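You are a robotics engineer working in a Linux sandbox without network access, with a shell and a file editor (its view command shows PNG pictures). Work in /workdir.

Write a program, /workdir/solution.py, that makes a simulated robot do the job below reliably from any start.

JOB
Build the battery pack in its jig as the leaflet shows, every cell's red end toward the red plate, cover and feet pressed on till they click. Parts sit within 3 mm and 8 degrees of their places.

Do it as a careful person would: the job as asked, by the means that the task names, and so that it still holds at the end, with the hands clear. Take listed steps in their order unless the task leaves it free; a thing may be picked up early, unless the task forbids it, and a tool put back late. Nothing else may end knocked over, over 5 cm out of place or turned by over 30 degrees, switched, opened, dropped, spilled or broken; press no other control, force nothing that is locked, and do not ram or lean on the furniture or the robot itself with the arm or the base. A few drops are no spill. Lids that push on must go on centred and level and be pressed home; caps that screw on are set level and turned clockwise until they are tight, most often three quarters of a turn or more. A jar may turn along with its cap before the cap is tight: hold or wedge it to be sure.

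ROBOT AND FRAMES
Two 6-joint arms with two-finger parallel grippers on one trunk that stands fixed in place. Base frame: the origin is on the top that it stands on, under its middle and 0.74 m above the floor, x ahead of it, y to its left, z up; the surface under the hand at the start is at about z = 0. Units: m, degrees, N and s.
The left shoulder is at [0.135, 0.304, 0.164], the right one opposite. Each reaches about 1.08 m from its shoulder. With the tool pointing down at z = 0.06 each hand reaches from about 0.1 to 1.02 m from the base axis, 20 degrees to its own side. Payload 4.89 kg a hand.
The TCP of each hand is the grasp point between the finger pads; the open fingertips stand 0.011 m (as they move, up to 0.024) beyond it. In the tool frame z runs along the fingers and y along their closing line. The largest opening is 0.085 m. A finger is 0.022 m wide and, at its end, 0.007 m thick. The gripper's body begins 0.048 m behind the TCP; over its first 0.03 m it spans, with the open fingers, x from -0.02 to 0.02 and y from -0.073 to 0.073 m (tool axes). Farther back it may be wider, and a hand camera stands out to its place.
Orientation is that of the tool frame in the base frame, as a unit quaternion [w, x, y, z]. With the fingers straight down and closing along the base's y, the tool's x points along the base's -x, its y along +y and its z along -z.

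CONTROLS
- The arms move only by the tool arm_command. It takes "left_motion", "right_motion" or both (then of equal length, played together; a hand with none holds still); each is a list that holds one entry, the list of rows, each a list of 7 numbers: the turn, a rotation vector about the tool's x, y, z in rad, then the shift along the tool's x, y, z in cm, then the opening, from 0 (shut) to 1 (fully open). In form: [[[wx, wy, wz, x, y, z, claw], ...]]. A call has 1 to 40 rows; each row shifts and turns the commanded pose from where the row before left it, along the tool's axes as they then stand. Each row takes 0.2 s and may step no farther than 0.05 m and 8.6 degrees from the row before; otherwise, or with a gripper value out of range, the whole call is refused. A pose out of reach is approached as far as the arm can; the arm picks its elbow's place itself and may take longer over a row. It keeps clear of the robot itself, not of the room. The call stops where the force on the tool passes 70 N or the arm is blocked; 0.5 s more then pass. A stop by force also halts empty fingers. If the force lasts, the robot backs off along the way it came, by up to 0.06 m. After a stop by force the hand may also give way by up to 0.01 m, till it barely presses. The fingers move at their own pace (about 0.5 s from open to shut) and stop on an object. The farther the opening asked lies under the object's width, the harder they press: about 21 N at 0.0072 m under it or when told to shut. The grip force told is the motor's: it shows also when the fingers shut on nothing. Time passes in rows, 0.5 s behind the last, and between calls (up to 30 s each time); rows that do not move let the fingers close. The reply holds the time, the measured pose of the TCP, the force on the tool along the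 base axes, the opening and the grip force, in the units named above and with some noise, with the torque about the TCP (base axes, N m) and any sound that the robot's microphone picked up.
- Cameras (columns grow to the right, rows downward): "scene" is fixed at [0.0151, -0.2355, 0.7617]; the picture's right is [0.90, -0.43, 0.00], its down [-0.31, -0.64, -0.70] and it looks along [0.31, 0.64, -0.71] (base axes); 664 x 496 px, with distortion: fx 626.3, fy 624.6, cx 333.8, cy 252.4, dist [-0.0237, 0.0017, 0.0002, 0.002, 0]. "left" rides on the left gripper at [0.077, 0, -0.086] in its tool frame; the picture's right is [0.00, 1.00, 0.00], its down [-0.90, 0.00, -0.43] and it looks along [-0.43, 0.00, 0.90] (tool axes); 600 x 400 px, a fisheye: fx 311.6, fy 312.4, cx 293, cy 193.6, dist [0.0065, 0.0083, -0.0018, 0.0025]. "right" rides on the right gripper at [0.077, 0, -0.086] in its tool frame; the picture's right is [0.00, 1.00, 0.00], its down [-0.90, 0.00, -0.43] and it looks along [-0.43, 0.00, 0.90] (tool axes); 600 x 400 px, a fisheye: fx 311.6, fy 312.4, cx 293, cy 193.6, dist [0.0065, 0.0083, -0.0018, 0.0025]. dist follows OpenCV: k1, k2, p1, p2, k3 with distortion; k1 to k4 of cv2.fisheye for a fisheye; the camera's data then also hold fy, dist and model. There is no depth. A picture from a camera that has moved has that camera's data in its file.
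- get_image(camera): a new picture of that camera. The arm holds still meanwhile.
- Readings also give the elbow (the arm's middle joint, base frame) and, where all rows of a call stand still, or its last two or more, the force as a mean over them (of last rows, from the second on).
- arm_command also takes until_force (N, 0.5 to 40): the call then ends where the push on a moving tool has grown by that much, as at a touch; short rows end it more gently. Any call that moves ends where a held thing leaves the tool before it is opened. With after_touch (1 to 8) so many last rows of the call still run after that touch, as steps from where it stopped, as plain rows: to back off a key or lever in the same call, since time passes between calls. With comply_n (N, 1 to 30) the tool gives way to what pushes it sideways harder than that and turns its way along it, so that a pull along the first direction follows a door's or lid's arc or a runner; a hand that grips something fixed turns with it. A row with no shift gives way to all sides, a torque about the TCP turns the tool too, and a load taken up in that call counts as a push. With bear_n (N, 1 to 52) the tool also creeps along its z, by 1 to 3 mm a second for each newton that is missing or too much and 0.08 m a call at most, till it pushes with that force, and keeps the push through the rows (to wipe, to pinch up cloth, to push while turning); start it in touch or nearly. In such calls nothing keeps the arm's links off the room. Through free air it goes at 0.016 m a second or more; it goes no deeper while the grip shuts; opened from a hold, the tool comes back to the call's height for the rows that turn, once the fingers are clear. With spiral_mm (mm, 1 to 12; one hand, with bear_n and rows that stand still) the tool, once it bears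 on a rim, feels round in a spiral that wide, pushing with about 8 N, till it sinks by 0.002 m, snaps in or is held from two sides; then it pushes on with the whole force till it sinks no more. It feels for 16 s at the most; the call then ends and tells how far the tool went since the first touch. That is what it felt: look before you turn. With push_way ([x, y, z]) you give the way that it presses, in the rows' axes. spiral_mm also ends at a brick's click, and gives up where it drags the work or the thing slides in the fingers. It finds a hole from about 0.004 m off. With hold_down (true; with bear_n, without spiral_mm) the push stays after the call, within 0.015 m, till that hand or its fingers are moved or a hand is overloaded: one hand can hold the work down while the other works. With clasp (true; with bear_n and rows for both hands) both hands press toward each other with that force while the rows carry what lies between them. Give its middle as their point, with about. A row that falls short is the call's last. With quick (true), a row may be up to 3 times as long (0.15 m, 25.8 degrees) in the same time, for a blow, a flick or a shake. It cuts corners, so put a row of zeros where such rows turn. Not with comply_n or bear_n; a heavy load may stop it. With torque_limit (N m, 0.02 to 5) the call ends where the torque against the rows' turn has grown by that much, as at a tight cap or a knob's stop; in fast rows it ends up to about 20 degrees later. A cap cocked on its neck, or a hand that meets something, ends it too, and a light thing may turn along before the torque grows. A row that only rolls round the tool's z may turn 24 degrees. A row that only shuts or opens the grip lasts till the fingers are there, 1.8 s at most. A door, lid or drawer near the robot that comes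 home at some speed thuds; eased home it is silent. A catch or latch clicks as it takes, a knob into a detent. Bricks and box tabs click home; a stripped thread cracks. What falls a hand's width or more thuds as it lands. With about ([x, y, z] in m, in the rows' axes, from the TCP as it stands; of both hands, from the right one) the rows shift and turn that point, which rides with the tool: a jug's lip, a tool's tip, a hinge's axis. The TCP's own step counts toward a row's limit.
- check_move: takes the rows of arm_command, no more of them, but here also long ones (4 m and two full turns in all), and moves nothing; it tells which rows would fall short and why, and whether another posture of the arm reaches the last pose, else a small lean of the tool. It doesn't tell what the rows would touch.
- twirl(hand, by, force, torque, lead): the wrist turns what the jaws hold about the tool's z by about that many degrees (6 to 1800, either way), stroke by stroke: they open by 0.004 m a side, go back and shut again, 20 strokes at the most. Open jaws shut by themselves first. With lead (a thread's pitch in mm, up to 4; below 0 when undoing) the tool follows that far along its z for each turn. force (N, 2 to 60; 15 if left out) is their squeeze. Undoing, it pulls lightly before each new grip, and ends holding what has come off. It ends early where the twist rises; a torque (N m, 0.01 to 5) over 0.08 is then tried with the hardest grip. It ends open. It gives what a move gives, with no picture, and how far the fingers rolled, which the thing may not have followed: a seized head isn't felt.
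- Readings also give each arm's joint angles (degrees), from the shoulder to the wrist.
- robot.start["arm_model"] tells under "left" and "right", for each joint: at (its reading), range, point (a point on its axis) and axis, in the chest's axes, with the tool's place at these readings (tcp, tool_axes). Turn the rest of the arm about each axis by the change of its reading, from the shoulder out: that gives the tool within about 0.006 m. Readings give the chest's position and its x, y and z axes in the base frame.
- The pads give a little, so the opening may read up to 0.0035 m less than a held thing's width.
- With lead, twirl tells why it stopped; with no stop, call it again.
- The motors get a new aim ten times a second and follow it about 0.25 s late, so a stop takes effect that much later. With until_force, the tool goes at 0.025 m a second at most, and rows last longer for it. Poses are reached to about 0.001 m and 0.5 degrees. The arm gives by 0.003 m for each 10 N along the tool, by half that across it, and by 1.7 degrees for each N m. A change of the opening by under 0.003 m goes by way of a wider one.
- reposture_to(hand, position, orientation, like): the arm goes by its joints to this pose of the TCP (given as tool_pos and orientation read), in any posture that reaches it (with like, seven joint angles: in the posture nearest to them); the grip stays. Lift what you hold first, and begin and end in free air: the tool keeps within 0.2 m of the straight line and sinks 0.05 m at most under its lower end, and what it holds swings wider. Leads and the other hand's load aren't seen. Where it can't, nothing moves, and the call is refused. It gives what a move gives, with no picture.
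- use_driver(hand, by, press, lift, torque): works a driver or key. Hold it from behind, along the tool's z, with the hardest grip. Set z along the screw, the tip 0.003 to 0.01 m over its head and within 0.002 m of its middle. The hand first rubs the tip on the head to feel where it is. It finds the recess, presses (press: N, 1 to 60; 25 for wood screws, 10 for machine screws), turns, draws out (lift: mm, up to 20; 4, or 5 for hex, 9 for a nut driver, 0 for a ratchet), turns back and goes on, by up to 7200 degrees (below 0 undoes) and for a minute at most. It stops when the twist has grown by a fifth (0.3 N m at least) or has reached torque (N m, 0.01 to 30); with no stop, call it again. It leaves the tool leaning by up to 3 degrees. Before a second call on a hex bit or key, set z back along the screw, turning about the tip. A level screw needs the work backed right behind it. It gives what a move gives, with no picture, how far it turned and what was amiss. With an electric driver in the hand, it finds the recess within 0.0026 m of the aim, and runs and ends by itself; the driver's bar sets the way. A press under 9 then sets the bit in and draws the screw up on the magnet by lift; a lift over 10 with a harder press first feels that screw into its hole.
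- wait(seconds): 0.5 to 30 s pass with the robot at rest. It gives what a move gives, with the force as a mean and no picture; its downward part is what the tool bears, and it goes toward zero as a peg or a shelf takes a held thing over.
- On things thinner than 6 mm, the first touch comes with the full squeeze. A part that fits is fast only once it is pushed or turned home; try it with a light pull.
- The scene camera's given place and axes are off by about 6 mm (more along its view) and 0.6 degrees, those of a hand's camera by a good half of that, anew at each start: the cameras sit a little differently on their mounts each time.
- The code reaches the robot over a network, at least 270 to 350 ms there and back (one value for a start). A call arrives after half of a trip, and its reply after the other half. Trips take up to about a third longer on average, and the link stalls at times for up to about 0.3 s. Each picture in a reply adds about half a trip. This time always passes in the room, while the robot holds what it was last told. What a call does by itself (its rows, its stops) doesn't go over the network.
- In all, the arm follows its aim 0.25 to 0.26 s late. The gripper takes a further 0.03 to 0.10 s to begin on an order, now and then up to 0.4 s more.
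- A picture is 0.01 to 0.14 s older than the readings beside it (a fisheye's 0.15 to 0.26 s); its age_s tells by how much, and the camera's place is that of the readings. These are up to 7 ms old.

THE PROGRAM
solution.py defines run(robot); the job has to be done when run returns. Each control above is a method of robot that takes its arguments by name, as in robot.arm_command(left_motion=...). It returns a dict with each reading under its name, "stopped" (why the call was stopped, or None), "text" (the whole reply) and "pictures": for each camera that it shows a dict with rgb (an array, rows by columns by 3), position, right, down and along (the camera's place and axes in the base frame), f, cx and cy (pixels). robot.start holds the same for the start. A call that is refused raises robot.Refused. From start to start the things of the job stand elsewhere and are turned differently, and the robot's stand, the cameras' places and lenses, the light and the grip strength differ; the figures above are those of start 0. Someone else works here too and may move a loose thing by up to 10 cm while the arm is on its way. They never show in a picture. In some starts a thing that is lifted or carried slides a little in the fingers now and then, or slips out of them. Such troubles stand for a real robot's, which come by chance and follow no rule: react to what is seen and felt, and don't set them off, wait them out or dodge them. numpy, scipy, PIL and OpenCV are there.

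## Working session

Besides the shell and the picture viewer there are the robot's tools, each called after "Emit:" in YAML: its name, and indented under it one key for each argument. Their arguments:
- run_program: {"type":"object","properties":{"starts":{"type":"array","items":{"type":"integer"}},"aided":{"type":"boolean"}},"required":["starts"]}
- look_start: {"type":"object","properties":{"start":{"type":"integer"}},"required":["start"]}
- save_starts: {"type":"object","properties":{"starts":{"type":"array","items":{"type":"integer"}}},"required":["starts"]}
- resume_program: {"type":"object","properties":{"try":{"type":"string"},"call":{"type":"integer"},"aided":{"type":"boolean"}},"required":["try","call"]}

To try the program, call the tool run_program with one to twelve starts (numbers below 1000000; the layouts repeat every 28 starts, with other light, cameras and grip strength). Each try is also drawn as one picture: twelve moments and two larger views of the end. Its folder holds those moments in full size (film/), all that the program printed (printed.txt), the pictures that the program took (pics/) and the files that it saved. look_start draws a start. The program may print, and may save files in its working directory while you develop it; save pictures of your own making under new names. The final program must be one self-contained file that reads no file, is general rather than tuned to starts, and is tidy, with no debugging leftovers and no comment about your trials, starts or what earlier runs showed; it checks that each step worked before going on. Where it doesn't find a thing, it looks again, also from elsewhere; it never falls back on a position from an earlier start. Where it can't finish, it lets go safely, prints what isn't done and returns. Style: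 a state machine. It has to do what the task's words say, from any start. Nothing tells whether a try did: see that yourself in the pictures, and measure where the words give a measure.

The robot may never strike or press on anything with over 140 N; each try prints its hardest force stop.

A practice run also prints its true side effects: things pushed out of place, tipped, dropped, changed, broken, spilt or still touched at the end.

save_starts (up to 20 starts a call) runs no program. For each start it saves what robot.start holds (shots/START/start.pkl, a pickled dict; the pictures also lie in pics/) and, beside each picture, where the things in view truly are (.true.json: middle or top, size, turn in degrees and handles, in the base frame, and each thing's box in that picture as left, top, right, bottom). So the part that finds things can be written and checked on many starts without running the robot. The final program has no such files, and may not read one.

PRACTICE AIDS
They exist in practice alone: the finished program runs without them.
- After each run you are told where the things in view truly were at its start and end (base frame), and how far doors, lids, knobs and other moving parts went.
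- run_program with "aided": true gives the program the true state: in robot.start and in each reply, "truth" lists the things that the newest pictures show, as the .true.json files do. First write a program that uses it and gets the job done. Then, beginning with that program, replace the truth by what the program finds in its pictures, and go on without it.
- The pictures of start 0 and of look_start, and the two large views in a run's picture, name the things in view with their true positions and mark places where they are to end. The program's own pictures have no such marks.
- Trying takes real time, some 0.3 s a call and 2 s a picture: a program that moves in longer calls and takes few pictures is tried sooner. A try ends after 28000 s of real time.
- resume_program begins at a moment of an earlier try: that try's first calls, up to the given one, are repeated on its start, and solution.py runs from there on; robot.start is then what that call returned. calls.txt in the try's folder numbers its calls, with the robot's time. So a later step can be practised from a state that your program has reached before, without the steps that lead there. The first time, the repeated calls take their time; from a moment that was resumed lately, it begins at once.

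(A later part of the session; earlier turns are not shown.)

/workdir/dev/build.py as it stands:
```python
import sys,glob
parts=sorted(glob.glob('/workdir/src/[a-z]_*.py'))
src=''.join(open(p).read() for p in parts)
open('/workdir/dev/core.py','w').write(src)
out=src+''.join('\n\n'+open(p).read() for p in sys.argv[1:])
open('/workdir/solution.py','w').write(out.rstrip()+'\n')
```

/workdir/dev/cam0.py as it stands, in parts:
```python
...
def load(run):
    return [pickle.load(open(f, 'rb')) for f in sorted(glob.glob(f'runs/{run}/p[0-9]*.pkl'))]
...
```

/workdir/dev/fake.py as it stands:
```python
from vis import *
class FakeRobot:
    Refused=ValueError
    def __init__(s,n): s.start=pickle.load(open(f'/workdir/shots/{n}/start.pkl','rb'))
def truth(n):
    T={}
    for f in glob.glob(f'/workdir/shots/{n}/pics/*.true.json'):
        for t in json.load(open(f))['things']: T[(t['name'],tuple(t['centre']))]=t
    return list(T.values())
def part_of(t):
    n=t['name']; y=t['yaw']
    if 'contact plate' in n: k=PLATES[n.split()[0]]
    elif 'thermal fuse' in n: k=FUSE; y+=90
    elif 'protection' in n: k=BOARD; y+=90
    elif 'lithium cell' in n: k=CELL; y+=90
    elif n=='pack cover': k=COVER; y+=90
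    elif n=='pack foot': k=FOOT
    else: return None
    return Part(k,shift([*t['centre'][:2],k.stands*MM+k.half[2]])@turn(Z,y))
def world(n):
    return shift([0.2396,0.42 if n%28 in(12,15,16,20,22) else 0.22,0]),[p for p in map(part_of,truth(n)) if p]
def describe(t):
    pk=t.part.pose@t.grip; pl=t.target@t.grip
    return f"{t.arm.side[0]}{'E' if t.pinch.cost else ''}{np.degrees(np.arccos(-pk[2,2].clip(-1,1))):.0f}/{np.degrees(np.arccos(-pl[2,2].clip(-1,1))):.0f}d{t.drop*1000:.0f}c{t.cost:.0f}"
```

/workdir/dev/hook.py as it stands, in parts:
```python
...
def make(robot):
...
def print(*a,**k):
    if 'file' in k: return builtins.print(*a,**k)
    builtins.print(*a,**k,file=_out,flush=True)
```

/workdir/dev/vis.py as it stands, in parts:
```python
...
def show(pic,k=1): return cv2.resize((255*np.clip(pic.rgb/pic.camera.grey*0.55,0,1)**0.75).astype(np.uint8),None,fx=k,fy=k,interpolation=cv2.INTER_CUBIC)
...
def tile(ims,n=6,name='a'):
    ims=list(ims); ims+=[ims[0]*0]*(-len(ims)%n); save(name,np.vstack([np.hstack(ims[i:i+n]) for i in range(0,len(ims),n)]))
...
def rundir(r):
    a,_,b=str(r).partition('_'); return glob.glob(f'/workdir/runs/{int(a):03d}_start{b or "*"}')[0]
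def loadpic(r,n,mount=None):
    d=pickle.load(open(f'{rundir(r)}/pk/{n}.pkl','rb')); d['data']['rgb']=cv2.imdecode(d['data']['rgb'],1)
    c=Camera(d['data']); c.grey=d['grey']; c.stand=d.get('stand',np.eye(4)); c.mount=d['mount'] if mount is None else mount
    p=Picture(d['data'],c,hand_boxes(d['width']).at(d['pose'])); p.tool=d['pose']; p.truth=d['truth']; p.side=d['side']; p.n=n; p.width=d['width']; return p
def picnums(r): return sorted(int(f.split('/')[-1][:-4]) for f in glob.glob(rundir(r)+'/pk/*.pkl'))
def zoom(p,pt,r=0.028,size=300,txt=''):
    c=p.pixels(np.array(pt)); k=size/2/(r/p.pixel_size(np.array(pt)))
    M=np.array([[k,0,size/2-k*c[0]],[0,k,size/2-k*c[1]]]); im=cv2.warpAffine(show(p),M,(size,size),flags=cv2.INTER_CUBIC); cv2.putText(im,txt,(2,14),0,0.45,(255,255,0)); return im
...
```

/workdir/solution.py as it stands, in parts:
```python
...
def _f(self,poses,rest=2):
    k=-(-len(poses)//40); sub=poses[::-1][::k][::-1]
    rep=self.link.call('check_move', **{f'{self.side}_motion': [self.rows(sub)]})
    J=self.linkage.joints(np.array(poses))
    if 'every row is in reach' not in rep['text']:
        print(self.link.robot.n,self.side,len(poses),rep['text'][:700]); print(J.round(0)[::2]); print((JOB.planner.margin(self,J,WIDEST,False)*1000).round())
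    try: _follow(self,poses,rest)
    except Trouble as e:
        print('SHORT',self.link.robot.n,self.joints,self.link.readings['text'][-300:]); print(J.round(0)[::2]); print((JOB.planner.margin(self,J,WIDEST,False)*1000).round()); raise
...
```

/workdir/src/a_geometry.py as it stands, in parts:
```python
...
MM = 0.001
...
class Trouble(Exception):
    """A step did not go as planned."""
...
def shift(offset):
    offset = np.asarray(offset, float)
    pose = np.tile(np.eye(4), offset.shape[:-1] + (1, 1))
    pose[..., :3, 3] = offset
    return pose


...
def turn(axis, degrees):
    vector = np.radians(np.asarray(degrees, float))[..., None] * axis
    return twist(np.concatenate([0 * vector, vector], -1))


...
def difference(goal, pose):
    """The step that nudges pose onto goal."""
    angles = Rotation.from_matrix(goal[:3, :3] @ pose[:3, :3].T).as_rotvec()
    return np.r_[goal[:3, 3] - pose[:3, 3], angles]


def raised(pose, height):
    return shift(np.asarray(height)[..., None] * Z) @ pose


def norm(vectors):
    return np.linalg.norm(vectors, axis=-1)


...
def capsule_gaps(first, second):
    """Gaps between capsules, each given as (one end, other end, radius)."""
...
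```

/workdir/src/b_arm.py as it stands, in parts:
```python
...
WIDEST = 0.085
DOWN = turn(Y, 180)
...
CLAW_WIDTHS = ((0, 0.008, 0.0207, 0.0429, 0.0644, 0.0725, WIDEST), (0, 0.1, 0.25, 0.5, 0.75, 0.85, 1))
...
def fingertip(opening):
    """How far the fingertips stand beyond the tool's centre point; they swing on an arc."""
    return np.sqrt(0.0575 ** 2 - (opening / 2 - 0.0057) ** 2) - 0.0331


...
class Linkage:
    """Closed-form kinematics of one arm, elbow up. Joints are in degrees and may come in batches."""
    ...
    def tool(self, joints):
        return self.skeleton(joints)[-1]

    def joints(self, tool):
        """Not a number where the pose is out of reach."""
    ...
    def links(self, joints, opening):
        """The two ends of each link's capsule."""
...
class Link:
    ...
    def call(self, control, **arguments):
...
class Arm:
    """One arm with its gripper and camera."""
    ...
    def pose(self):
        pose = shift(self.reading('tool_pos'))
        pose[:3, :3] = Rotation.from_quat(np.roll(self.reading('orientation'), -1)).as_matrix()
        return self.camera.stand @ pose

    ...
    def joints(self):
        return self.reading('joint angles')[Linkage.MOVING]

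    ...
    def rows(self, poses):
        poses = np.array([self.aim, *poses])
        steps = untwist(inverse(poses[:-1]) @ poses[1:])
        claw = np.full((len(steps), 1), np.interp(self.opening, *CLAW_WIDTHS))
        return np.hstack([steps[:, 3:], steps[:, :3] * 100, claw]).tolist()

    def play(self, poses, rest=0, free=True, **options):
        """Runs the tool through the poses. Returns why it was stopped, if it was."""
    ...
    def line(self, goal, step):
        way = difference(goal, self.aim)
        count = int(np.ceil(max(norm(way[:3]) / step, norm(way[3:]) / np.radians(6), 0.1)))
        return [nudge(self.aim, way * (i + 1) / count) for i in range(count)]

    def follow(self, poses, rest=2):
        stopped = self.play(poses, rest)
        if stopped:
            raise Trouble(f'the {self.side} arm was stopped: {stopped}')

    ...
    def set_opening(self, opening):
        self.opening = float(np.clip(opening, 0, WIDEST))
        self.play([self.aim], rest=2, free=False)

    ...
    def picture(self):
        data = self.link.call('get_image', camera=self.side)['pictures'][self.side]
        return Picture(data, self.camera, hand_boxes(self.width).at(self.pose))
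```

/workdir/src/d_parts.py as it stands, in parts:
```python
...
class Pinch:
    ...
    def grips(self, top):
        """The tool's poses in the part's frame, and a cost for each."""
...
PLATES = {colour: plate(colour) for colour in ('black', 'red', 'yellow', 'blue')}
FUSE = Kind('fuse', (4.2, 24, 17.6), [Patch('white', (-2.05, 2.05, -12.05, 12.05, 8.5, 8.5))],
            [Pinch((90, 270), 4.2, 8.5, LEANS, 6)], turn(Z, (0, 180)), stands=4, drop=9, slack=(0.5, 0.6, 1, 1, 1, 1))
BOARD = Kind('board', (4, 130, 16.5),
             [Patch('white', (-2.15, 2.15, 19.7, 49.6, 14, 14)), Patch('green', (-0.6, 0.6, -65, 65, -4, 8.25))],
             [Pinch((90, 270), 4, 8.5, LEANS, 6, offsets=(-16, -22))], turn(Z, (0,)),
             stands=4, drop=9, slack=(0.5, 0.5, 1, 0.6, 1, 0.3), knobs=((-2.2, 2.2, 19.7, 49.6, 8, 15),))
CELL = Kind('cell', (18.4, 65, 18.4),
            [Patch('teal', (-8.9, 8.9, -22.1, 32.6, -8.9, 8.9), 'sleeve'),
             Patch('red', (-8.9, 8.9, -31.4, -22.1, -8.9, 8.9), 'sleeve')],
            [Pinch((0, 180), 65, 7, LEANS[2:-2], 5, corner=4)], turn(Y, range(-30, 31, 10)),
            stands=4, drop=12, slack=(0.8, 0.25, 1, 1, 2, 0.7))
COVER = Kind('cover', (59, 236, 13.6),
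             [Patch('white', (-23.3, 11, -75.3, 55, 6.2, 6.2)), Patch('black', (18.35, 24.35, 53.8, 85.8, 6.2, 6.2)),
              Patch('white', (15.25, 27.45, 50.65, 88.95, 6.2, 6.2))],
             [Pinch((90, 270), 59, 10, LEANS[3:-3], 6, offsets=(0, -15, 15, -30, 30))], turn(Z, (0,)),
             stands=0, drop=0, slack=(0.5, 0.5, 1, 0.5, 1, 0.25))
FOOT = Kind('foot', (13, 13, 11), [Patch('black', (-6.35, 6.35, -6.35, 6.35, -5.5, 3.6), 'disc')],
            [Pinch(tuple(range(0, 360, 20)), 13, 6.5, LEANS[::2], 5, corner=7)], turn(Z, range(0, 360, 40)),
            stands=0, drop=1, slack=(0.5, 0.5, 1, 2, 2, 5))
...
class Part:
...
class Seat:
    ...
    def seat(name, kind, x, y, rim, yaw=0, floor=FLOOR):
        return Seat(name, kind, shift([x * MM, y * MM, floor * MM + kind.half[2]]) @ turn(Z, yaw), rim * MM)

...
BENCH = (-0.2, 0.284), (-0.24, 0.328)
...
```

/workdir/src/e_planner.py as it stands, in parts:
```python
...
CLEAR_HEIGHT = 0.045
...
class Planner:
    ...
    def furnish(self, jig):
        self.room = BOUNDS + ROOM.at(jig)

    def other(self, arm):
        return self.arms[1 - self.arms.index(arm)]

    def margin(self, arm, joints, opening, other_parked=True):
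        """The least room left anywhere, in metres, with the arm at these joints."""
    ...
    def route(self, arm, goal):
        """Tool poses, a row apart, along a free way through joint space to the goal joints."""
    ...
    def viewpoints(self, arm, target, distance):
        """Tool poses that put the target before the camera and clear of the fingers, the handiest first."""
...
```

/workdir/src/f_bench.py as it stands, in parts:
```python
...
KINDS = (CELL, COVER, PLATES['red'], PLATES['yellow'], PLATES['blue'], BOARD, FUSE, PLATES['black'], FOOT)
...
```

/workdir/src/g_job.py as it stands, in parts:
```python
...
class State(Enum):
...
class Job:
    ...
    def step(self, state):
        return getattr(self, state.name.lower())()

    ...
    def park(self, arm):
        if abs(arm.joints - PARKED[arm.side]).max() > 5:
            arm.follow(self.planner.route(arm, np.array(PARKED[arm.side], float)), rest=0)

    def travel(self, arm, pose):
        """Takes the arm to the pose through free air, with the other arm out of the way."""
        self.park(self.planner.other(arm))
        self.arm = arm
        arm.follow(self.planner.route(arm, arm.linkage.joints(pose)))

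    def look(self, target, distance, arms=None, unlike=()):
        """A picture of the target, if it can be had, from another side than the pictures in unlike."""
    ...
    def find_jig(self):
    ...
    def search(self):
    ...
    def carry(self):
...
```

```bash
cd /workdir; cat > dev/x.py <<'EOF'
LOG=[]
def _f(self,poses,rest=2):
    k=-(-len(poses)//40); sub=poses[::-1][::k][::-1]
    rep=self.link.call('check_move', **{f'{self.side}_motion': [self.rows(sub)]})
    J=self.linkage.joints(np.array(poses)); o=JOB.planner.other(self)
    e=dict(side=self.side,J=J,k=k,text=rep['text'],other=o.joints,open=self.opening,start=self.joints)
    e['stopped']=self.play(poses,rest); e['end']=self.joints; e['reply']=self.link.readings['text']; e['n']=self.link.robot.n
    LOG.append(e); pickle.dump(LOG,open('travel.pkl','wb'))
Arm.follow=_f
def run(robot):
    global JOB
    JOB,state=make(robot); job=JOB
    job.find_jig()
    rng=np.random.default_rng(1)
    for i in range(220):
        arm=job.arms[(i//22)%2]
        target=carry(job.bench.jig,(rng.uniform(*BENCH[0]),rng.uniform(*BENCH[1]),0))
        poses=job.planner.viewpoints(arm,target,rng.uniform(0.17,0.27))
        if not len(poses): continue
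        try: job.travel(arm,poses[int(len(poses)*rng.uniform()**2)])
        except Trouble as e: print(i,e)
EOF
python3 dev/build.py dev/hook.py dev/x.py
```

```text
(no output)
```

Emit:
run_program:
  starts: [1]

```text
start 1: the program ran to its end; ended at 1089 s after 460 calls; force stops 0; side effects: none; picture: runs/018_start1/film.png
truly, at the start (base frame, m): black contact plate middle [0.337, 0.416, 0.013], turned -17.0 degrees; blue contact plate middle [0.261, 0.439, 0.013], turned -17.0 degrees; yellow contact plate middle [0.375, 0.404, 0.013], turned -17.0 degrees; red contact plate middle [0.299, 0.427, 0.013], turned -17.0 degrees; green protection board middle [0.403, 0.167, 0.016], turned -84.0 degrees; white thermal fuse middle [0.413, 0.392, 0.013], turned -107.0 degrees; teal lithium cell middle [0.334, 0.257, 0.013], turned 6.0 degrees; teal lithium cell middle [0.338, 0.219, 0.013], turned 6.0 degrees; teal lithium cell middle [0.342, 0.18, 0.013], turned -174.0 degrees; teal lithium cell middle [0.346, 0.141, 0.013], turned 6.0 degrees; teal lithium cell middle [0.351, 0.102, 0.013], turned -174.0 degrees; teal lithium cell middle [0.355, 0.063, 0.013], turned 6.0 degrees; pack cover middle [0.472, 0.22, 0.009], turned -90.0 degrees; pack foot middle [0.385, 0.314, 0.006], turned -93.0 degrees; pack foot middle [0.482, 0.477, 0.006], turned -78.0 degrees; contact rack middle [0.337, 0.416, 0.005], turned -107.0 degrees
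truly, at the end (base frame, m): black contact plate middle [0.337, 0.416, 0.013], turned -17.0 degrees; blue contact plate middle [0.261, 0.439, 0.013], turned -17.0 degrees; yellow contact plate middle [0.375, 0.404, 0.013], turned -17.0 degrees; red contact plate middle [0.299, 0.427, 0.013], turned -17.0 degrees; green protection board middle [0.403, 0.167, 0.016], turned -84.0 degrees; white thermal fuse middle [0.413, 0.392, 0.013], turned -107.0 degrees; teal lithium cell middle [0.334, 0.257, 0.013], turned 6.0 degrees; teal lithium cell middle [0.338, 0.219, 0.013], turned 6.0 degrees; teal lithium cell middle [0.342, 0.18, 0.013], turned -174.0 degrees; teal lithium cell middle [0.346, 0.141, 0.013], turned 6.0 degrees; teal lithium cell middle [0.351, 0.102, 0.013], turned -174.0 degrees; teal lithium cell middle [0.355, 0.063, 0.013], turned 6.0 degrees; pack cover middle [0.472, 0.22, 0.009], turned -90.0 degrees; pack foot middle [0.385, 0.314, 0.006], turned -93.0 degrees; pack foot middle [0.482, 0.477, 0.006], turned -78.0 degrees; copper heat sink middle [0.251, -0.06, 0.01], turned -90.0 degrees
```

```bash
cd /workdir; cat > dev/w3.py <<'EOF'
from fake import *
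L=pickle.load(open(rundir(sys.argv[1])+'/travel.pkl','rb')); st=pickle.load(open(rundir(sys.argv[1])+'/start.pkl','rb'))
print(len(L))
for e in L:
    ok='every row is in reach' in e['text']
    if e['stopped'] or not ok:
        lk=Linkage(st,e['side']); print(e['n'],e['side'],len(e['J']),'STOP' if e['stopped'] else 'fine',e['text'][:260].replace('\n',' | ')); print('    end',e['end'].round(0),lk.tool(e['end'])[:3,3].round(3),'goal',e['J'][-1].round(0),lk.tool(e['J'][-1])[:3,3].round(3))
EOF
cd dev; python3 w3.py 18 | head -60; cat ../runs/018*/out.txt
```

```text
224
155 left 15 STOP left hand would fall short: row 15 (row 15: the arm would meet the robot's body; short by 0.021 m and 2.0 degrees; no clear posture reaches the last pose from here)
    end [ 78.  -5. 134. 129. 102. -99.] [0.055 0.041 0.106] goal [ 84.  -6. 135. 130. 102. -96.] [0.013 0.047 0.105]
288 right 6 STOP right hand would fall short: row 2, 3, 4, 5, 6 (row 2: the arm would meet the robot's body; short by 0.006 m and 2.0 degrees; no clear posture reaches the last pose from here; it does with the tool turned by [-10.0, 10.0, 3.0] degrees about the base axes)
    end [ 81.  20. 106. 130. 111. -55.] [0.107 0.156 0.108] goal [ 79.  16. 125. 168.  95. -54.] [0.053 0.156 0.099]
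312 left 9 STOP left hand would fall short: row 9 (row 9: the arm would meet the robot's body; short by 0.026 m and 3.0 degrees; no clear posture reaches the last pose from here)
    end [ 72.   9. 121. 119.  97. -30.] [ 0.09  -0.011  0.076] goal [ 75.   9. 121. 120.  96. -29.] [ 0.064 -0.018  0.076]
calibrated left 5 54 0.11 [-1.3 -3.8  0.7 -2.7  2.5 -4.3] [240.2 219.9   0.    0.    0.   -0.2]
calibrated right 5 45 0.11 [ 2.4 -3.3 -2.1 -2.2  8.7 -1.9] [240.7 220.7   0.    0.    0.    1.3]
```

```bash
cd /workdir; cat > dev/w3.py <<'EOF'
from fake import *
L=pickle.load(open(rundir(18)+'/travel.pkl','rb')); st=pickle.load(open(rundir(18)+'/start.pkl','rb'))
print(Linkage(st,'left').base)
def gaps(lk,J,p0,p1):
    a,b=lk.links(J,WIDEST); return capsule_gaps((a[...,2:,:],b[...,2:,:],Linkage.GUARDS[2:]),(np.array(p0),np.array(p1),0))
for name,p0,p1 in (('col',(0,0,0),(0,0,0.164)),('tall',(0,0,0),(0,0,0.8)),('beam',(0,-.3,0.164),(0,.3,0.164)),('low',(0,-.3,0.03),(0,.3,0.03))):
    print(name,[(int(g.argmin()+2),round(g.min()*1000)) for e in L if e['stopped'] for g in [gaps(Linkage(st,e['side']),e['end'],p0,p1)]],
      sorted(round(gaps(Linkage(st,e['side']),e['J'],p0,p1)[:,2:].min()*1000) for e in L if not e['stopped'])[:8])
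EOF
cd dev; python3 w3.py
```

```text
[0.0598 0.4201 0.1638]
col [(9, -3), (12, 99), (11, 3)] [10, 22, 23, 29, 40, 44, 66, 75]
tall [(7, -28), (6, -8), (6, -5)] [-24, -22, -20, -20, -18, -8, -6, -4]
beam [(9, -17), (9, 16), (11, 15)] [-20, -16, -10, -9, 5, 11, 17, 17]
low [(13, 74), (12, 84), (13, 47)] [45, 51, 54, 61, 71, 75, 78, 79]
```

```bash
cd /workdir; cat > dev/w4.py <<'EOF'
import glob,re,sys,ast
for f in sorted(glob.glob('/workdir/runs/01[56]_*/out.txt')):
    name=None
    for l in open(f):
        if ' hover ' in l: name=l.split(' hover')[0]
        if 'in hand' in l:
            t=ast.literal_eval(l[l.index('[(') if '[(' in l else -3:].strip() or '[]')
            v=[float(x) for x in re.search(r'in hand \[(.*?)\]',l).group(1).split()]
            if not t or max(map(abs,t[0][1][:2]))>=2 or abs(t[0][1][2]-(4 if 'board' in name else 1 if 'foot' in name or 'cover' in name else 0))>=2 or (t[0][2]>4 and 'cell' not in name): print(f[14:26],name,v,t)
        if l.startswith('  insert') and l.count('], [')>0: print('   ',f[14:26],name,l.strip()[:170])
        if l.startswith('  press') and len(l.split(']')[0].split())>4: print('   ',f[14:26],name,l.strip()[:170])
EOF
python3 dev/w4.py
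```

```text
015_start12/ red plate left [2.6, 0.3, -0.1, 1.5, -31.8, 3.7] [('red cont', [0, 0, -2], 0, 90.0)]
015_start3/o yellow plate right [1.5, 0.1, -0.8, -0.4, -75.0, 2.0] [('yellow c', [0, 0, 2], 1, 90.0)]
    015_start5/o black plate right insert 4.5 [[0.4, 0.2, 6.1], [0.5, 0.1, 5.7]] [0.5 0.1 5.7] clicks 0
    015_start5/o red plate right insert 4.0 [[0.6, 0.6, 5.8], [0.1, 0.5, 6.2], [0.2, -0.2, 4.3]] [ 0.2 -0.2  4.3] clicks 0
    015_start6/o front cell 2 right press [3.6 3.6 3.5 3.6] clicks 0
    015_start6/o front cell 3 right press [ 3.5  3.5 -0.4] clicks 0
    015_start7/o blue plate right insert 0.5 [[-0.8, 1.4, 10.4], [-0.5, -1.1, 0.7]] [-0.5 -1.1  0.7] clicks 0
    015_start7/o board right insert 5.5 [[-0.1, -1.1, 10.0], [-0.2, 0.3, 8.3], [1.7, 1.1, 5.2]] [1.7 1.1 5.2] clicks 0
    015_start7/o front cell 3 right press [ 3.5  3.4 -0.5] clicks 0
    016_start0/o red plate right insert 4.0 [[-0.5, 1.0, 6.3], [-0.2, 1.3, 6.3], [-0.3, 1.8, 6.7], [0.3, 0.6, 5.1]] [0.3 0.6 5.1] clicks 0
    016_start0/o yellow plate right insert 0.5 [[0.5, 0.7, 5.3], [-0.0, 0.4, 0.5]] [-0.   0.4  0.5] clicks 0
    016_start0/o board right insert 5.5 [[1.0, 0.3, 8.1], [1.1, 0.1, 8.3], [1.6, 0.1, 8.3], [-0.3, 0.6, 8.0], [0.1, 0.4, 6.3]] [0.1 0.4 6.3] clicks 0
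016_start0/o back cell 3 right [1.5, 0.3, 1.0, -0.3, -0.0, 2.4] [('teal lit', [-1, 0, -2], 1, -90.0)]
016_start0/o cover right [2.2, 0.2, -0.5, 0.4, -9.0, -3.9] [('pack cov', [0, -2, 1], 0, -90.0)]
016_start0/o foot 1 right [-1.5, -0.0, -0.6, 0.0, -1.8, 0.0] [('pack foo', [1, 0, 2], 5, -105.0)]
    016_start10/ black plate right insert 5.0 [[0.2, 0.4, 9.3], [-0.0, 0.4, 9.2], [-0.2, -0.8, 5.9]] [-0.2 -0.8  5.9] clicks 0
016_start10/ red plate right [2.5, -0.3, 0.1, -0.7, -10.2, -2.2] [('red cont', [1, 0, -2], 0, 90.0)]
    016_start10/ yellow plate right insert 1.0 [[-0.0, 0.3, 9.7], [-0.4, -0.2, 5.1], [-0.7, -1.1, 1.9]] [-0.7 -1.1  1.9] clicks 0
    016_start10/ cover right insert 0.0 [[-1.1, 0.2, 2.1], [-0.4, 0.7, -0.1]] [-0.4  0.7 -0.1] clicks 1
    016_start10/ foot 1 right insert 0.0 [[0.2, 0.3, 1.5], [0.2, 0.6, 1.3]] [0.2 0.6 1.3] clicks 1
    016_start11/ back cell 1 right press [4.3 3.6 3.3 3.9] clicks 0
    016_start13/ board right insert 5.5 [[-0.2, 0.2, 9.0], [-1.1, 0.4, 7.0], [0.2, 0.4, 6.9]] [0.2 0.4 6.9] clicks 0
    016_start13/ fuse right insert 5.0 [[-0.7, -0.4, 9.6], [0.4, -0.4, 10.1], [-0.8, 0.0, 5.9]] [-0.8  0.   5.9] clicks 0
    016_start13/ back cell 2 right insert 8.0 [[0.4, -1.1, 18.4], [-1.7, 0.8, 7.5]] [0.4 0.  7.8] clicks 0
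    016_start13/ cover right insert 0.0 [[-0.2, 0.5, 2.0], [0.1, -0.2, 2.0], [-0.1, 0.5, 0.4]] [-0.1  0.5  0.4] clicks 1
    016_start17/ fuse right insert 7.5 [[-0.3, 0.8, 9.6], [0.6, -0.1, 7.9]] [ 0.6 -0.1  7.9] clicks 0
    016_start17/ cover right insert 0.0 [[0.2, 0.2, 3.2], [-0.5, 0.0, 0.0]] [-0.5  0.   0. ] clicks 1
016_start17/ foot 1 right [-0.5, -0.1, -0.2, 0.0, -0.3, 0.0] [('pack foo', [1, 0, 2], 5, -79.0)]
    016_start2/o blue plate right insert 0.5 [[0.1, 0.9, 5.8], [-0.0, 0.3, 0.7]] [-0.   0.3  0.7] clicks 0
    016_start2/o cover right insert 0.0 [[1.4, 0.8, 3.5], [-0.6, -0.1, 1.7], [-0.1, -0.2, -0.2]] [-0.1 -0.2 -0.2] clicks 1
    016_start8/o back cell 1 right press [3.2 3.5 3.3 3.4] clicks 0
    016_start8/o cover right insert 0.0 [[-0.2, 0.8, 2.7], [0.2, 0.3, 0.2]] [0.2 0.3 0.2] clicks 1
    016_start9/o yellow plate right insert 1.0 [[-0.3, -0.5, 9.0], [-0.6, 0.2, 1.6]] [-0.6  0.2  1.6] clicks 0
    016_start9/o board right insert 5.5 [[-0.2, -0.1, 8.8], [0.0, -0.5, 6.0]] [ 0.  -0.5  6. ] clicks 0
    016_start9/o back cell 3 right press [ 3.5  3.5 -0.4] clicks 0
016_start9/o foot 1 right [-0.3, 0.1, -0.2, -0.1, 0.8, 0.0] [('pack foo', [0, 0, 1], 6, -91.0)]
```

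```bash
cd /workdir; cat > dev/drops.py <<'EOF'
KEY=lambda kind:{CELL:'lithium',COVER:'pack cover',FOOT:'pack foot',BOARD:'protection',FUSE:'thermal'}.get(kind,kind.name.split()[0]+' contact')
def drop_now(job,rng,mode):
    """practice only: lets the part go somewhere along the carry"""
    t=job.transfer; arm=t.arm; kind=t.part.kind
    place=t.target@t.grip; goal=raised(place,CLEAR_HEIGHT-(t.target[2,3]-kind.half[2]))
    job.park(job.planner.other(arm)); poses=job.planner.route(arm,arm.linkage.joints(goal))[:34]
    k={'lift':0,'way':int(rng.integers(1,max(len(poses)-1,2))),'seat':len(poses)+2}[mode]
    poses=([arm.aim]*3 if mode=='lift' else (poses+[poses[-1]]*5)[:k+3])
    rows=arm.rows(poses); c=float(np.interp((t.pinch.width+8)*MM,*CLAW_WIDTHS))
    for r in rows[k:]: r[6]=c
    job.link.call('arm_command',**{f'{arm.side}_motion':[rows]}); arm.aim=arm.pose
    arm.opening=0; arm.play([arm.aim],2,free=False)
EOF
cat > dev/x.py <<'EOF'
def run(robot):
    job,state=make(robot); rng=np.random.default_rng(int(abs(robot.start['left_tool_pos'][0])*1e4)); ev=[]
    while state is not State.DONE:
        try:
            if state is State.CARRY:
                mode=rng.choice(['lift','way','way','seat']); drop_now(job,rng,mode); raise Trouble(mode)
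            state=job.step(state)
        except Trouble as e:
            t=job.transfer; arm=job.arm
            if state in (State.SEARCH,State.FIND_JIG): builtins.print('early',e); return
            where=arm.pose[:3,3]*(1,1,0); arm.aim=arm.pose; arm.opening=0.03; arm.load=None
            arm.play(arm.line(raised(arm.aim,0.03),0.01),2); ns=[]; pics=[]
            try:
                for d in (0.2,0.17,0.17,0.15):
                    pics+=job.look(where,d,unlike=pics); ns.append(job.link.robot.n)
                    T=[x for x in job.link.robot.truth if KEY(t.part.kind) in x['name']]
                    known=[p.pose[:3,3] for p in job.bench.parts if p is not t.part]+[v['truth']['centre'] for v in ev if v['truth']]
                    T=[x for x in T if len(T)==1 or min(norm(np.array(x['centre'])-k) for k in known)>0.006]
                    if T: where=np.array(T[0]['centre'])
            except Trouble as e2: print('look',e2)
            job.bench.parts.remove(t.part)
            ev.append(dict(kind=KINDS.index(t.part.kind),ns=ns,truth=T[0] if T else None,mode=str(e),jig=job.bench.jig,parts=[(KINDS.index(p.kind),p.pose) for p in job.bench.parts],was=t.part.pose,hand=arm.pose))
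            pickle.dump(ev,open('drops.pkl','wb'))
            job.seat.part=Part(job.seat.kind,shift([0,0,-1])); state=State.PLAN
EOF
python3 dev/build.py dev/hook.py dev/drops.py dev/x.py
```

```text
(no output)
```

Emit:
run_program:
  starts: [0,9,13]
  aided: true

```text
start 0: the program ran to its end; ended at 710 s after 330 calls; force stops 0; side effects: none; picture: runs/019_start0/film.png
truly, at the start (base frame, m): black contact plate middle [0.273, 0.422, 0.013], turned -6.0 degrees; blue contact plate middle [0.194, 0.43, 0.013], turned -6.0 degrees; yellow contact plate middle [0.313, 0.418, 0.013], turned -6.0 degrees; red contact plate middle [0.233, 0.426, 0.013], turned -6.0 degrees; green protection board middle [0.391, 0.225, 0.016], turned -85.0 degrees; white thermal fuse middle [0.353, 0.414, 0.013], turned -96.0 degrees; teal lithium cell middle [0.324, 0.317, 0.013], turned 5.0 degrees; teal lithium cell middle [0.327, 0.278, 0.013], turned 5.0 degrees; teal lithium cell middle [0.331, 0.239, 0.013], turned -175.0 degrees; teal lithium cell middle [0.334, 0.2, 0.013], turned 5.0 degrees; teal lithium cell middle [0.338, 0.161, 0.013], turned -175.0 degrees; teal lithium cell middle [0.341, 0.123, 0.013], turned 5.0 degrees; pack cover middle [0.472, 0.194, 0.009], turned -86.0 degrees; pack foot middle [0.497, 0.338, 0.006], turned -93.0 degrees; pack foot middle [0.395, 0.528, 0.006], turned -101.0 degrees; battery leaflet middle [0.622, 0.255, 0.133], turned -90.0 degrees
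truly, at the end (base frame, m): black contact plate middle [0.256, 0.37, 0.003], turned -87.0 degrees; blue contact plate middle [0.238, 0.383, 0.006], turned -36.0 degrees; yellow contact plate middle [0.219, 0.161, 0.02], turned -180.0 degrees; red contact plate middle [0.233, 0.195, 0.028], turned 8.0 degrees; green protection board middle [0.262, 0.255, 0.02], turned -90.0 degrees; white thermal fuse middle [0.355, 0.415, 0.012], turned -66.0 degrees; teal lithium cell middle [0.248, 0.147, 0.018], turned -90.0 degrees; teal lithium cell middle [0.227, 0.293, 0.021], turned -87.0 degrees; teal lithium cell middle [0.249, 0.221, 0.022], turned -87.0 degrees; teal lithium cell middle [0.332, 0.2, 0.013], turned 5.0 degrees; teal lithium cell middle [0.248, 0.293, 0.018], turned -90.0 degrees; teal lithium cell middle [0.23, 0.141, 0.024], turned -90.0 degrees; pack cover middle [0.443, 0.206, 0.009], turned -86.0 degrees; pack foot middle [0.363, 0.365, 0.007], turned 62.0 degrees; pack foot middle [0.394, 0.528, 0.006], turned -100.0 degrees; green main board middle [0.445, -0.3, 0.018], turned -90.0 degrees

start 9: the program ran to its end; ended at 733 s after 335 calls; force stops 0; side effects: none; picture: runs/019_start9/film.png
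truly, at the start (base frame, m): black contact plate middle [0.339, 0.472, 0.013], turned 12.0 degrees; blue contact plate middle [0.261, 0.455, 0.013], turned 12.0 degrees; yellow contact plate middle [0.378, 0.48, 0.013], turned 12.0 degrees; red contact plate middle [0.3, 0.464, 0.013], turned 12.0 degrees; green protection board middle [0.407, 0.233, 0.016], turned -94.0 degrees; white thermal fuse middle [0.417, 0.489, 0.013], turned -78.0 degrees; teal lithium cell middle [0.355, 0.335, 0.013], turned -4.0 degrees; teal lithium cell middle [0.352, 0.296, 0.013], turned -4.0 degrees; teal lithium cell middle [0.349, 0.257, 0.013], turned 176.0 degrees; teal lithium cell middle [0.346, 0.218, 0.013], turned -4.0 degrees; teal lithium cell middle [0.344, 0.179, 0.013], turned 176.0 degrees; teal lithium cell middle [0.341, 0.141, 0.013], turned -4.0 degrees; pack cover middle [0.472, 0.22, 0.009], turned -90.0 degrees; pack foot middle [0.409, 0.388, 0.006], turned -117.0 degrees; pack foot middle [0.482, 0.474, 0.006], turned -105.0 degrees; contact rack middle [0.339, 0.472, 0.005], turned -78.0 degrees
truly, at the end (base frame, m): black contact plate middle [0.297, 0.37, 0.003], turned 59.0 degrees; blue contact plate middle [0.299, 0.353, 0.006], turned 55.0 degrees; yellow contact plate middle [0.326, 0.39, 0.003], turned 38.0 degrees; red contact plate middle [0.298, 0.466, 0.013], turned 12.0 degrees; green protection board middle [0.348, 0.295, 0.01], turned -11.0 degrees; white thermal fuse middle [0.261, 0.152, 0.018], turned -90.0 degrees; teal lithium cell middle [0.303, 0.244, 0.014], turned -9.0 degrees; teal lithium cell middle [0.346, 0.318, 0.013], turned -10.0 degrees; teal lithium cell middle [0.35, 0.257, 0.013], turned 176.0 degrees; teal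 lithium cell middle [0.347, 0.218, 0.013], turned -4.0 degrees; teal lithium cell middle [0.316, 0.279, 0.013], turned 175.0 degrees; teal lithium cell middle [0.308, 0.157, 0.013], turned -96.0 degrees; pack cover middle [0.474, 0.218, 0.009], turned -90.0 degrees; pack foot middle [0.225, 0.315, 0.015], turned 0.0 degrees; pack foot middle [0.228, 0.124, 0.015], turned -180.0 degrees; green main board middle [0.445, -0.3, 0.018], turned -90.0 degrees

start 13: the program ran to its end; ended at 705 s after 331 calls; force stops 0; side effects: none; picture: runs/019_start13/film.png
truly, at the start (base frame, m): black contact plate middle [0.347, 0.433, 0.013], turned -11.0 degrees; blue contact plate middle [0.268, 0.449, 0.013], turned -11.0 degrees; yellow contact plate middle [0.386, 0.426, 0.013], turned -11.0 degrees; red contact plate middle [0.307, 0.441, 0.013], turned -11.0 degrees; green protection board middle [0.407, 0.208, 0.016], turned -90.0 degrees; white thermal fuse middle [0.425, 0.418, 0.013], turned -101.0 degrees; teal lithium cell middle [0.349, 0.305, 0.013], turned 0.0 degrees; teal lithium cell middle [0.348, 0.266, 0.013], turned 0.0 degrees; teal lithium cell middle [0.348, 0.227, 0.013], turned 180.0 degrees; teal lithium cell middle [0.348, 0.188, 0.013], turned 0.0 degrees; teal lithium cell middle [0.348, 0.149, 0.013], turned 180.0 degrees; teal lithium cell middle [0.347, 0.11, 0.013], turned 0.0 degrees; pack cover middle [0.467, 0.238, 0.009], turned -89.0 degrees; pack foot middle [0.356, 0.52, 0.006], turned -85.0 degrees; pack foot middle [0.455, 0.514, 0.006], turned -67.0 degrees; blower fan middle [0.378, -0.012, 0.005], turned -94.0 degrees
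truly, at the end (base frame, m): black contact plate middle [0.236, 0.33, 0.024], turned -91.0 degrees; blue contact plate middle [0.315, 0.369, 0.003], turned 102.0 degrees; yellow contact plate middle [0.366, 0.375, 0.003], turned -30.0 degrees; red contact plate middle [0.327, 0.42, 0.007], turned -11.0 degrees; green protection board middle [0.407, 0.207, 0.016], turned -90.0 degrees; white thermal fuse middle [0.297, 0.318, 0.002], turned -55.0 degrees; teal lithium cell middle [0.363, 0.345, 0.009], turned -21.0 degrees; teal lithium cell middle [0.297, 0.267, 0.014], turned -51.0 degrees; teal lithium cell middle [0.349, 0.227, 0.013], turned 180.0 degrees; teal lithium cell middle [0.226, 0.219, 0.018], turned -90.0 degrees; teal lithium cell middle [0.348, 0.15, 0.013], turned 180.0 degrees; teal lithium cell middle [0.348, 0.11, 0.013], turned 0.0 degrees; pack cover middle [0.469, 0.237, 0.009], turned -89.0 degrees; pack foot middle [0.229, 0.124, 0.015], turned -90.0 degrees; pack foot middle [0.299, 0.345, 0.007], turned -171.0 degrees; green main board middle [0.445, -0.3, 0.018], turned -90.0 degrees
```

```bash
cd /workdir; cat > dev/w5.py <<'EOF'
from vis import *
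ims=[]
for r in sys.argv[1:]:
    for e in pickle.load(open(rundir(r)+'/drops.pkl','rb')):
        t=e['truth']; k=KINDS[e['kind']]
        if not t or not e['ns']: print(r,k.name,'no truth'); continue
        p=loadpic(r,e['ns'][-1]); ims.append(zoom(p,t['centre'],max(k.half.max()*1.3,0.02),200,f"{e['mode'][:4]} t{t['tilt']} z{t['centre'][2]*1000:.0f}"))
tile(ims,8)
EOF
cd dev; python3 w5.py 19_0 19_9 19_13
```

```text
(no output)
```

View /workdir/view/a.png

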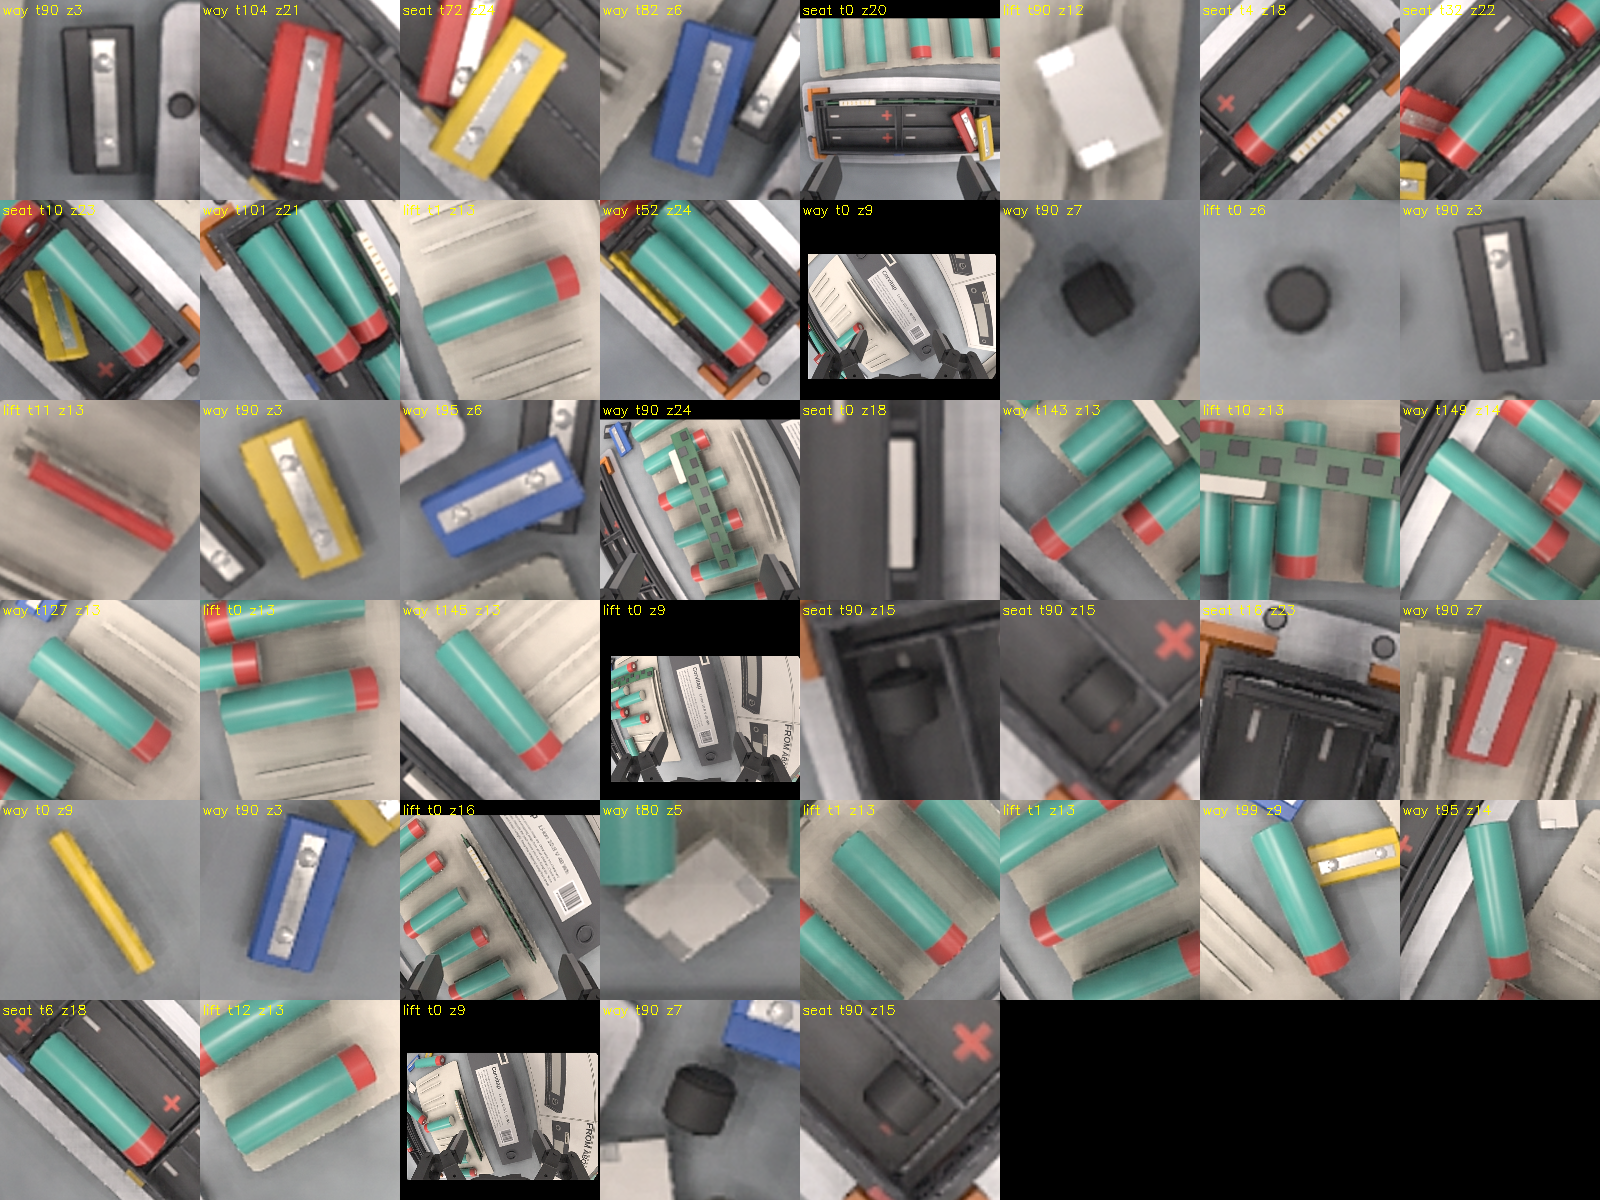

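```bash
cd /workdir; cat > dev/w6.py <<'EOF'
from vis import *
ims=[]
def ev(r): return pickle.load(open(rundir(r)+'/drops.pkl','rb'))
def boost(im,g): return np.uint8(np.clip((im/255.)**g*255*(1.6 if g<1 else 1.25),0,255))
for r,i in (('19_0',5),('19_13',5),('19_0',13),('19_13',13),('19_0',14),('19_9',4)):
    e=ev(r)[i]; t=e['truth']; print(t['name'],t['centre'],t['yaw'],t['tilt'],t['size'],t['foot_top_z'])
    for n in e['ns']:
        p=loadpic(r,n); im=zoom(p,t['centre'],{5:0.02,4:0.075}.get(i,0.012),190); ims.append(boost(im,0.8) if i>12 else boost(im,2) if i==5 else im)
tile(ims,8)
EOF
cd dev; python3 w6.py
```

```text
white thermal fuse [0.355, 0.415, 0.012] -66.0 90 [0.024, 0.004, 0.018] [0.01, 0.014]
white thermal fuse [0.308, 0.292, 0.005] 130.0 80 [0.024, 0.004, 0.018] [0.0, 0.011]
pack foot [0.363, 0.365, 0.007] 62.0 90 [0.013, 0.013, 0.011] [-0.002, 0.015]
pack foot [0.299, 0.345, 0.007] -171.0 90 [0.013, 0.013, 0.011] [-0.002, 0.015]
pack foot [0.394, 0.528, 0.006] -100.0 0 [0.013, 0.013, 0.011] [0.0, 0.011]
green protection board [0.355, 0.244, 0.024] -97.0 90 [0.13, 0.004, 0.023] [0.022, 0.026]
```

View /workdir/view/a.png

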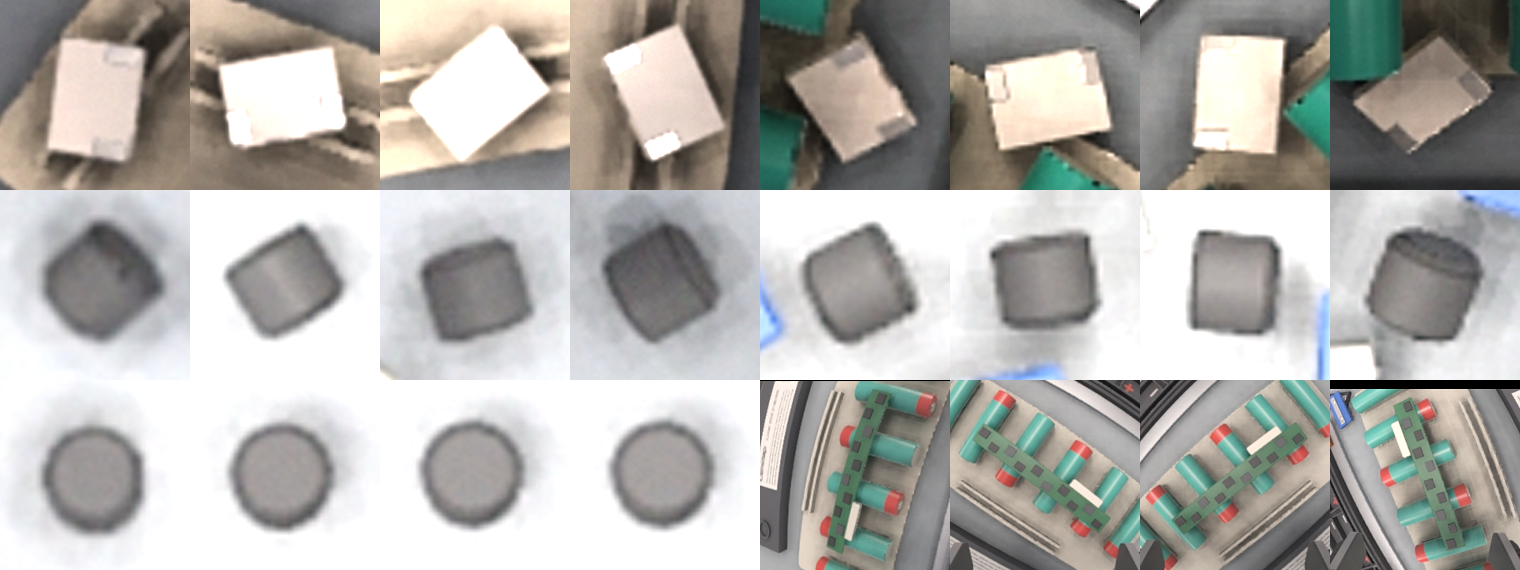

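```bash
cd /workdir; cat > dev/x.py <<'EOF'
def run(robot):
    job,state=make(robot); P=job.planner; J=shift([0.24,0.22,0]); job.bench.jig=J; P.furnish(J)
    L,R=job.arms; rng=np.random.default_rng(0)
    g1=turn(Y,90)@shift([0,0,1.95*MM-3.5*MM])@turn(Z,180)@DOWN@shift(-fingertip(0.04)*Z)   # along -x of the part
    if (g1[:3,0])[2]>0: g1=g1@turn(Z,180)
    g2s=PLATES['red'].pinches[0].grips(9.25*MM)[0]; g2s=g2s[(abs(g2s[:,2,2]+1)<1e-6)&(abs(g2s[:,1,3])<1e-6)]
    best=[]
    for giver,taker in ((L,R),(R,L)):
      for g2 in g2s:
        n=1500; H=shift(np.c_[rng.uniform(0.25,0.45,n),rng.uniform(0.0,0.4,n),rng.uniform(0.07,0.1,n)])@turn(Z,rng.uniform(0,360,n))@turn(X,rng.uniform(-10,10,n))@turn(Y,-rng.uniform(35,55,n))
        ja,jb=giver.linkage.joints(H@g1),taker.linkage.joints(H@g2)
        m=np.minimum(P.margin(giver,ja,0.04),P.margin(taker,jb,0.017))
        a,b=giver.linkage.links(ja,0.04); c,d=taker.linkage.links(jb,0.017); G=Linkage.GUARDS
        gaps=capsule_gaps((a[:,:,None],b[:,:,None],G[:,None]),(c[:,None],d[:,None],G))
        arms=np.minimum(gaps[:,:9].min((1,2)),gaps[:,:,:9].min((1,2))); m=np.nan_to_num(np.minimum(m,arms),nan=-1)
        i=m.argmax(); print(giver.side,(m>0.01).sum(),m[i].round(3),H[i,:3,3].round(3),'hands',gaps[i,9:,9:].min().round(4)); best.append((m[i],giver,taker,H[i],g2))
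    _,giver,taker,H,g2=max(best,key=lambda b:b[0])
    giver.opening=0.04; job.travel(giver,H@g1); taker.opening=0.017
    taker.follow(P.route(taker,taker.linkage.joints(H@g2@shift(-0.06*Z))))
    poses=taker.line(H@g2,0.004)
    print(job.link.call('check_move',**{f'{taker.side}_motion':[taker.rows(poses)]})['text'])
    taker.picture(); giver.picture()
    print(taker.play(poses,2,until_force=8),(difference(taker.pose,H@g2)*1000).round(1),(difference(giver.pose,H@g1)*1000).round(1))
    taker.set_opening(0.005); taker.picture(); giver.picture(); giver.set_opening(0.05)
    poses=giver.line(H@g1@shift(-0.05*Z),0.005); print(giver.play(poses,2),(difference(giver.pose,poses[-1])*1000).round(1))
EOF
python3 dev/build.py dev/hook.py dev/x.py
```

```text
(no output)
```

Emit:
run_program:
  starts: [0]
  aided: true

```text
start 0: the program ran to its end; ended at 29 s after 12 calls; force stops 0; side effects: none; picture: runs/020_start0/film.png
truly, at the start (base frame, m): black contact plate middle [0.273, 0.422, 0.013], turned -6.0 degrees; blue contact plate middle [0.194, 0.43, 0.013], turned -6.0 degrees; yellow contact plate middle [0.313, 0.418, 0.013], turned -6.0 degrees; red contact plate middle [0.233, 0.426, 0.013], turned -6.0 degrees; green protection board middle [0.391, 0.225, 0.016], turned -85.0 degrees; white thermal fuse middle [0.353, 0.414, 0.013], turned -96.0 degrees; teal lithium cell middle [0.324, 0.317, 0.013], turned 5.0 degrees; teal lithium cell middle [0.327, 0.278, 0.013], turned 5.0 degrees; teal lithium cell middle [0.331, 0.239, 0.013], turned -175.0 degrees; teal lithium cell middle [0.334, 0.2, 0.013], turned 5.0 degrees; teal lithium cell middle [0.338, 0.161, 0.013], turned -175.0 degrees; teal lithium cell middle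 [0.341, 0.123, 0.013], turned 5.0 degrees; pack cover middle [0.472, 0.194, 0.009], turned -86.0 degrees; pack foot middle [0.497, 0.338, 0.006], turned -93.0 degrees; pack foot middle [0.395, 0.528, 0.006], turned -101.0 degrees; battery leaflet middle [0.622, 0.255, 0.133], turned -90.0 degrees
truly, at the end (base frame, m): black contact plate middle [0.273, 0.422, 0.013], turned -6.0 degrees; blue contact plate middle [0.194, 0.43, 0.013], turned -6.0 degrees; yellow contact plate middle [0.313, 0.418, 0.013], turned -6.0 degrees; red contact plate middle [0.233, 0.426, 0.013], turned -6.0 degrees; green protection board middle [0.391, 0.225, 0.016], turned -85.0 degrees; white thermal fuse middle [0.353, 0.414, 0.013], turned -96.0 degrees; teal lithium cell middle [0.324, 0.317, 0.013], turned 5.0 degrees; teal lithium cell middle [0.327, 0.278, 0.013], turned 5.0 degrees; teal lithium cell middle [0.331, 0.239, 0.013], turned -175.0 degrees; teal lithium cell middle [0.334, 0.2, 0.013], turned 5.0 degrees; teal lithium cell middle [0.338, 0.161, 0.013], turned -175.0 degrees; teal lithium cell middle [0.341, 0.123, 0.013], turned 5.0 degrees; pack cover middle [0.472, 0.194, 0.009], turned -86.0 degrees; pack foot middle [0.497, 0.338, 0.006], turned -93.0 degrees; pack foot middle [0.395, 0.528, 0.006], turned -101.0 degrees; cell rest middle [0.347, 0.221, 0.005], turned -85.0 degrees
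```

```bash
cd /workdir; cat runs/020*/out.txt; cd dev; python3 -c "
from vis import *
tile([cv2.resize(show(loadpic(20,n)),(390,260)) for n in picnums(20)],4)"
```

```text
left 359 0.074 [0.335 0.13  0.098] hands -0.003
left 360 0.074 [0.357 0.091 0.095] hands -0.003
right 321 0.074 [0.272 0.045 0.099] hands -0.003
right 316 0.068 [0.301 0.123 0.098] hands -0.003
every row is in reach
None [ 0.2 -0.2 -1.2 -1.9 -1.5 -1.3] [-1.5  1.4 -1.3  0.8  2.5  0.7]
None [-0.2  0.4  0.2  0.8  2.5  0.7]
```

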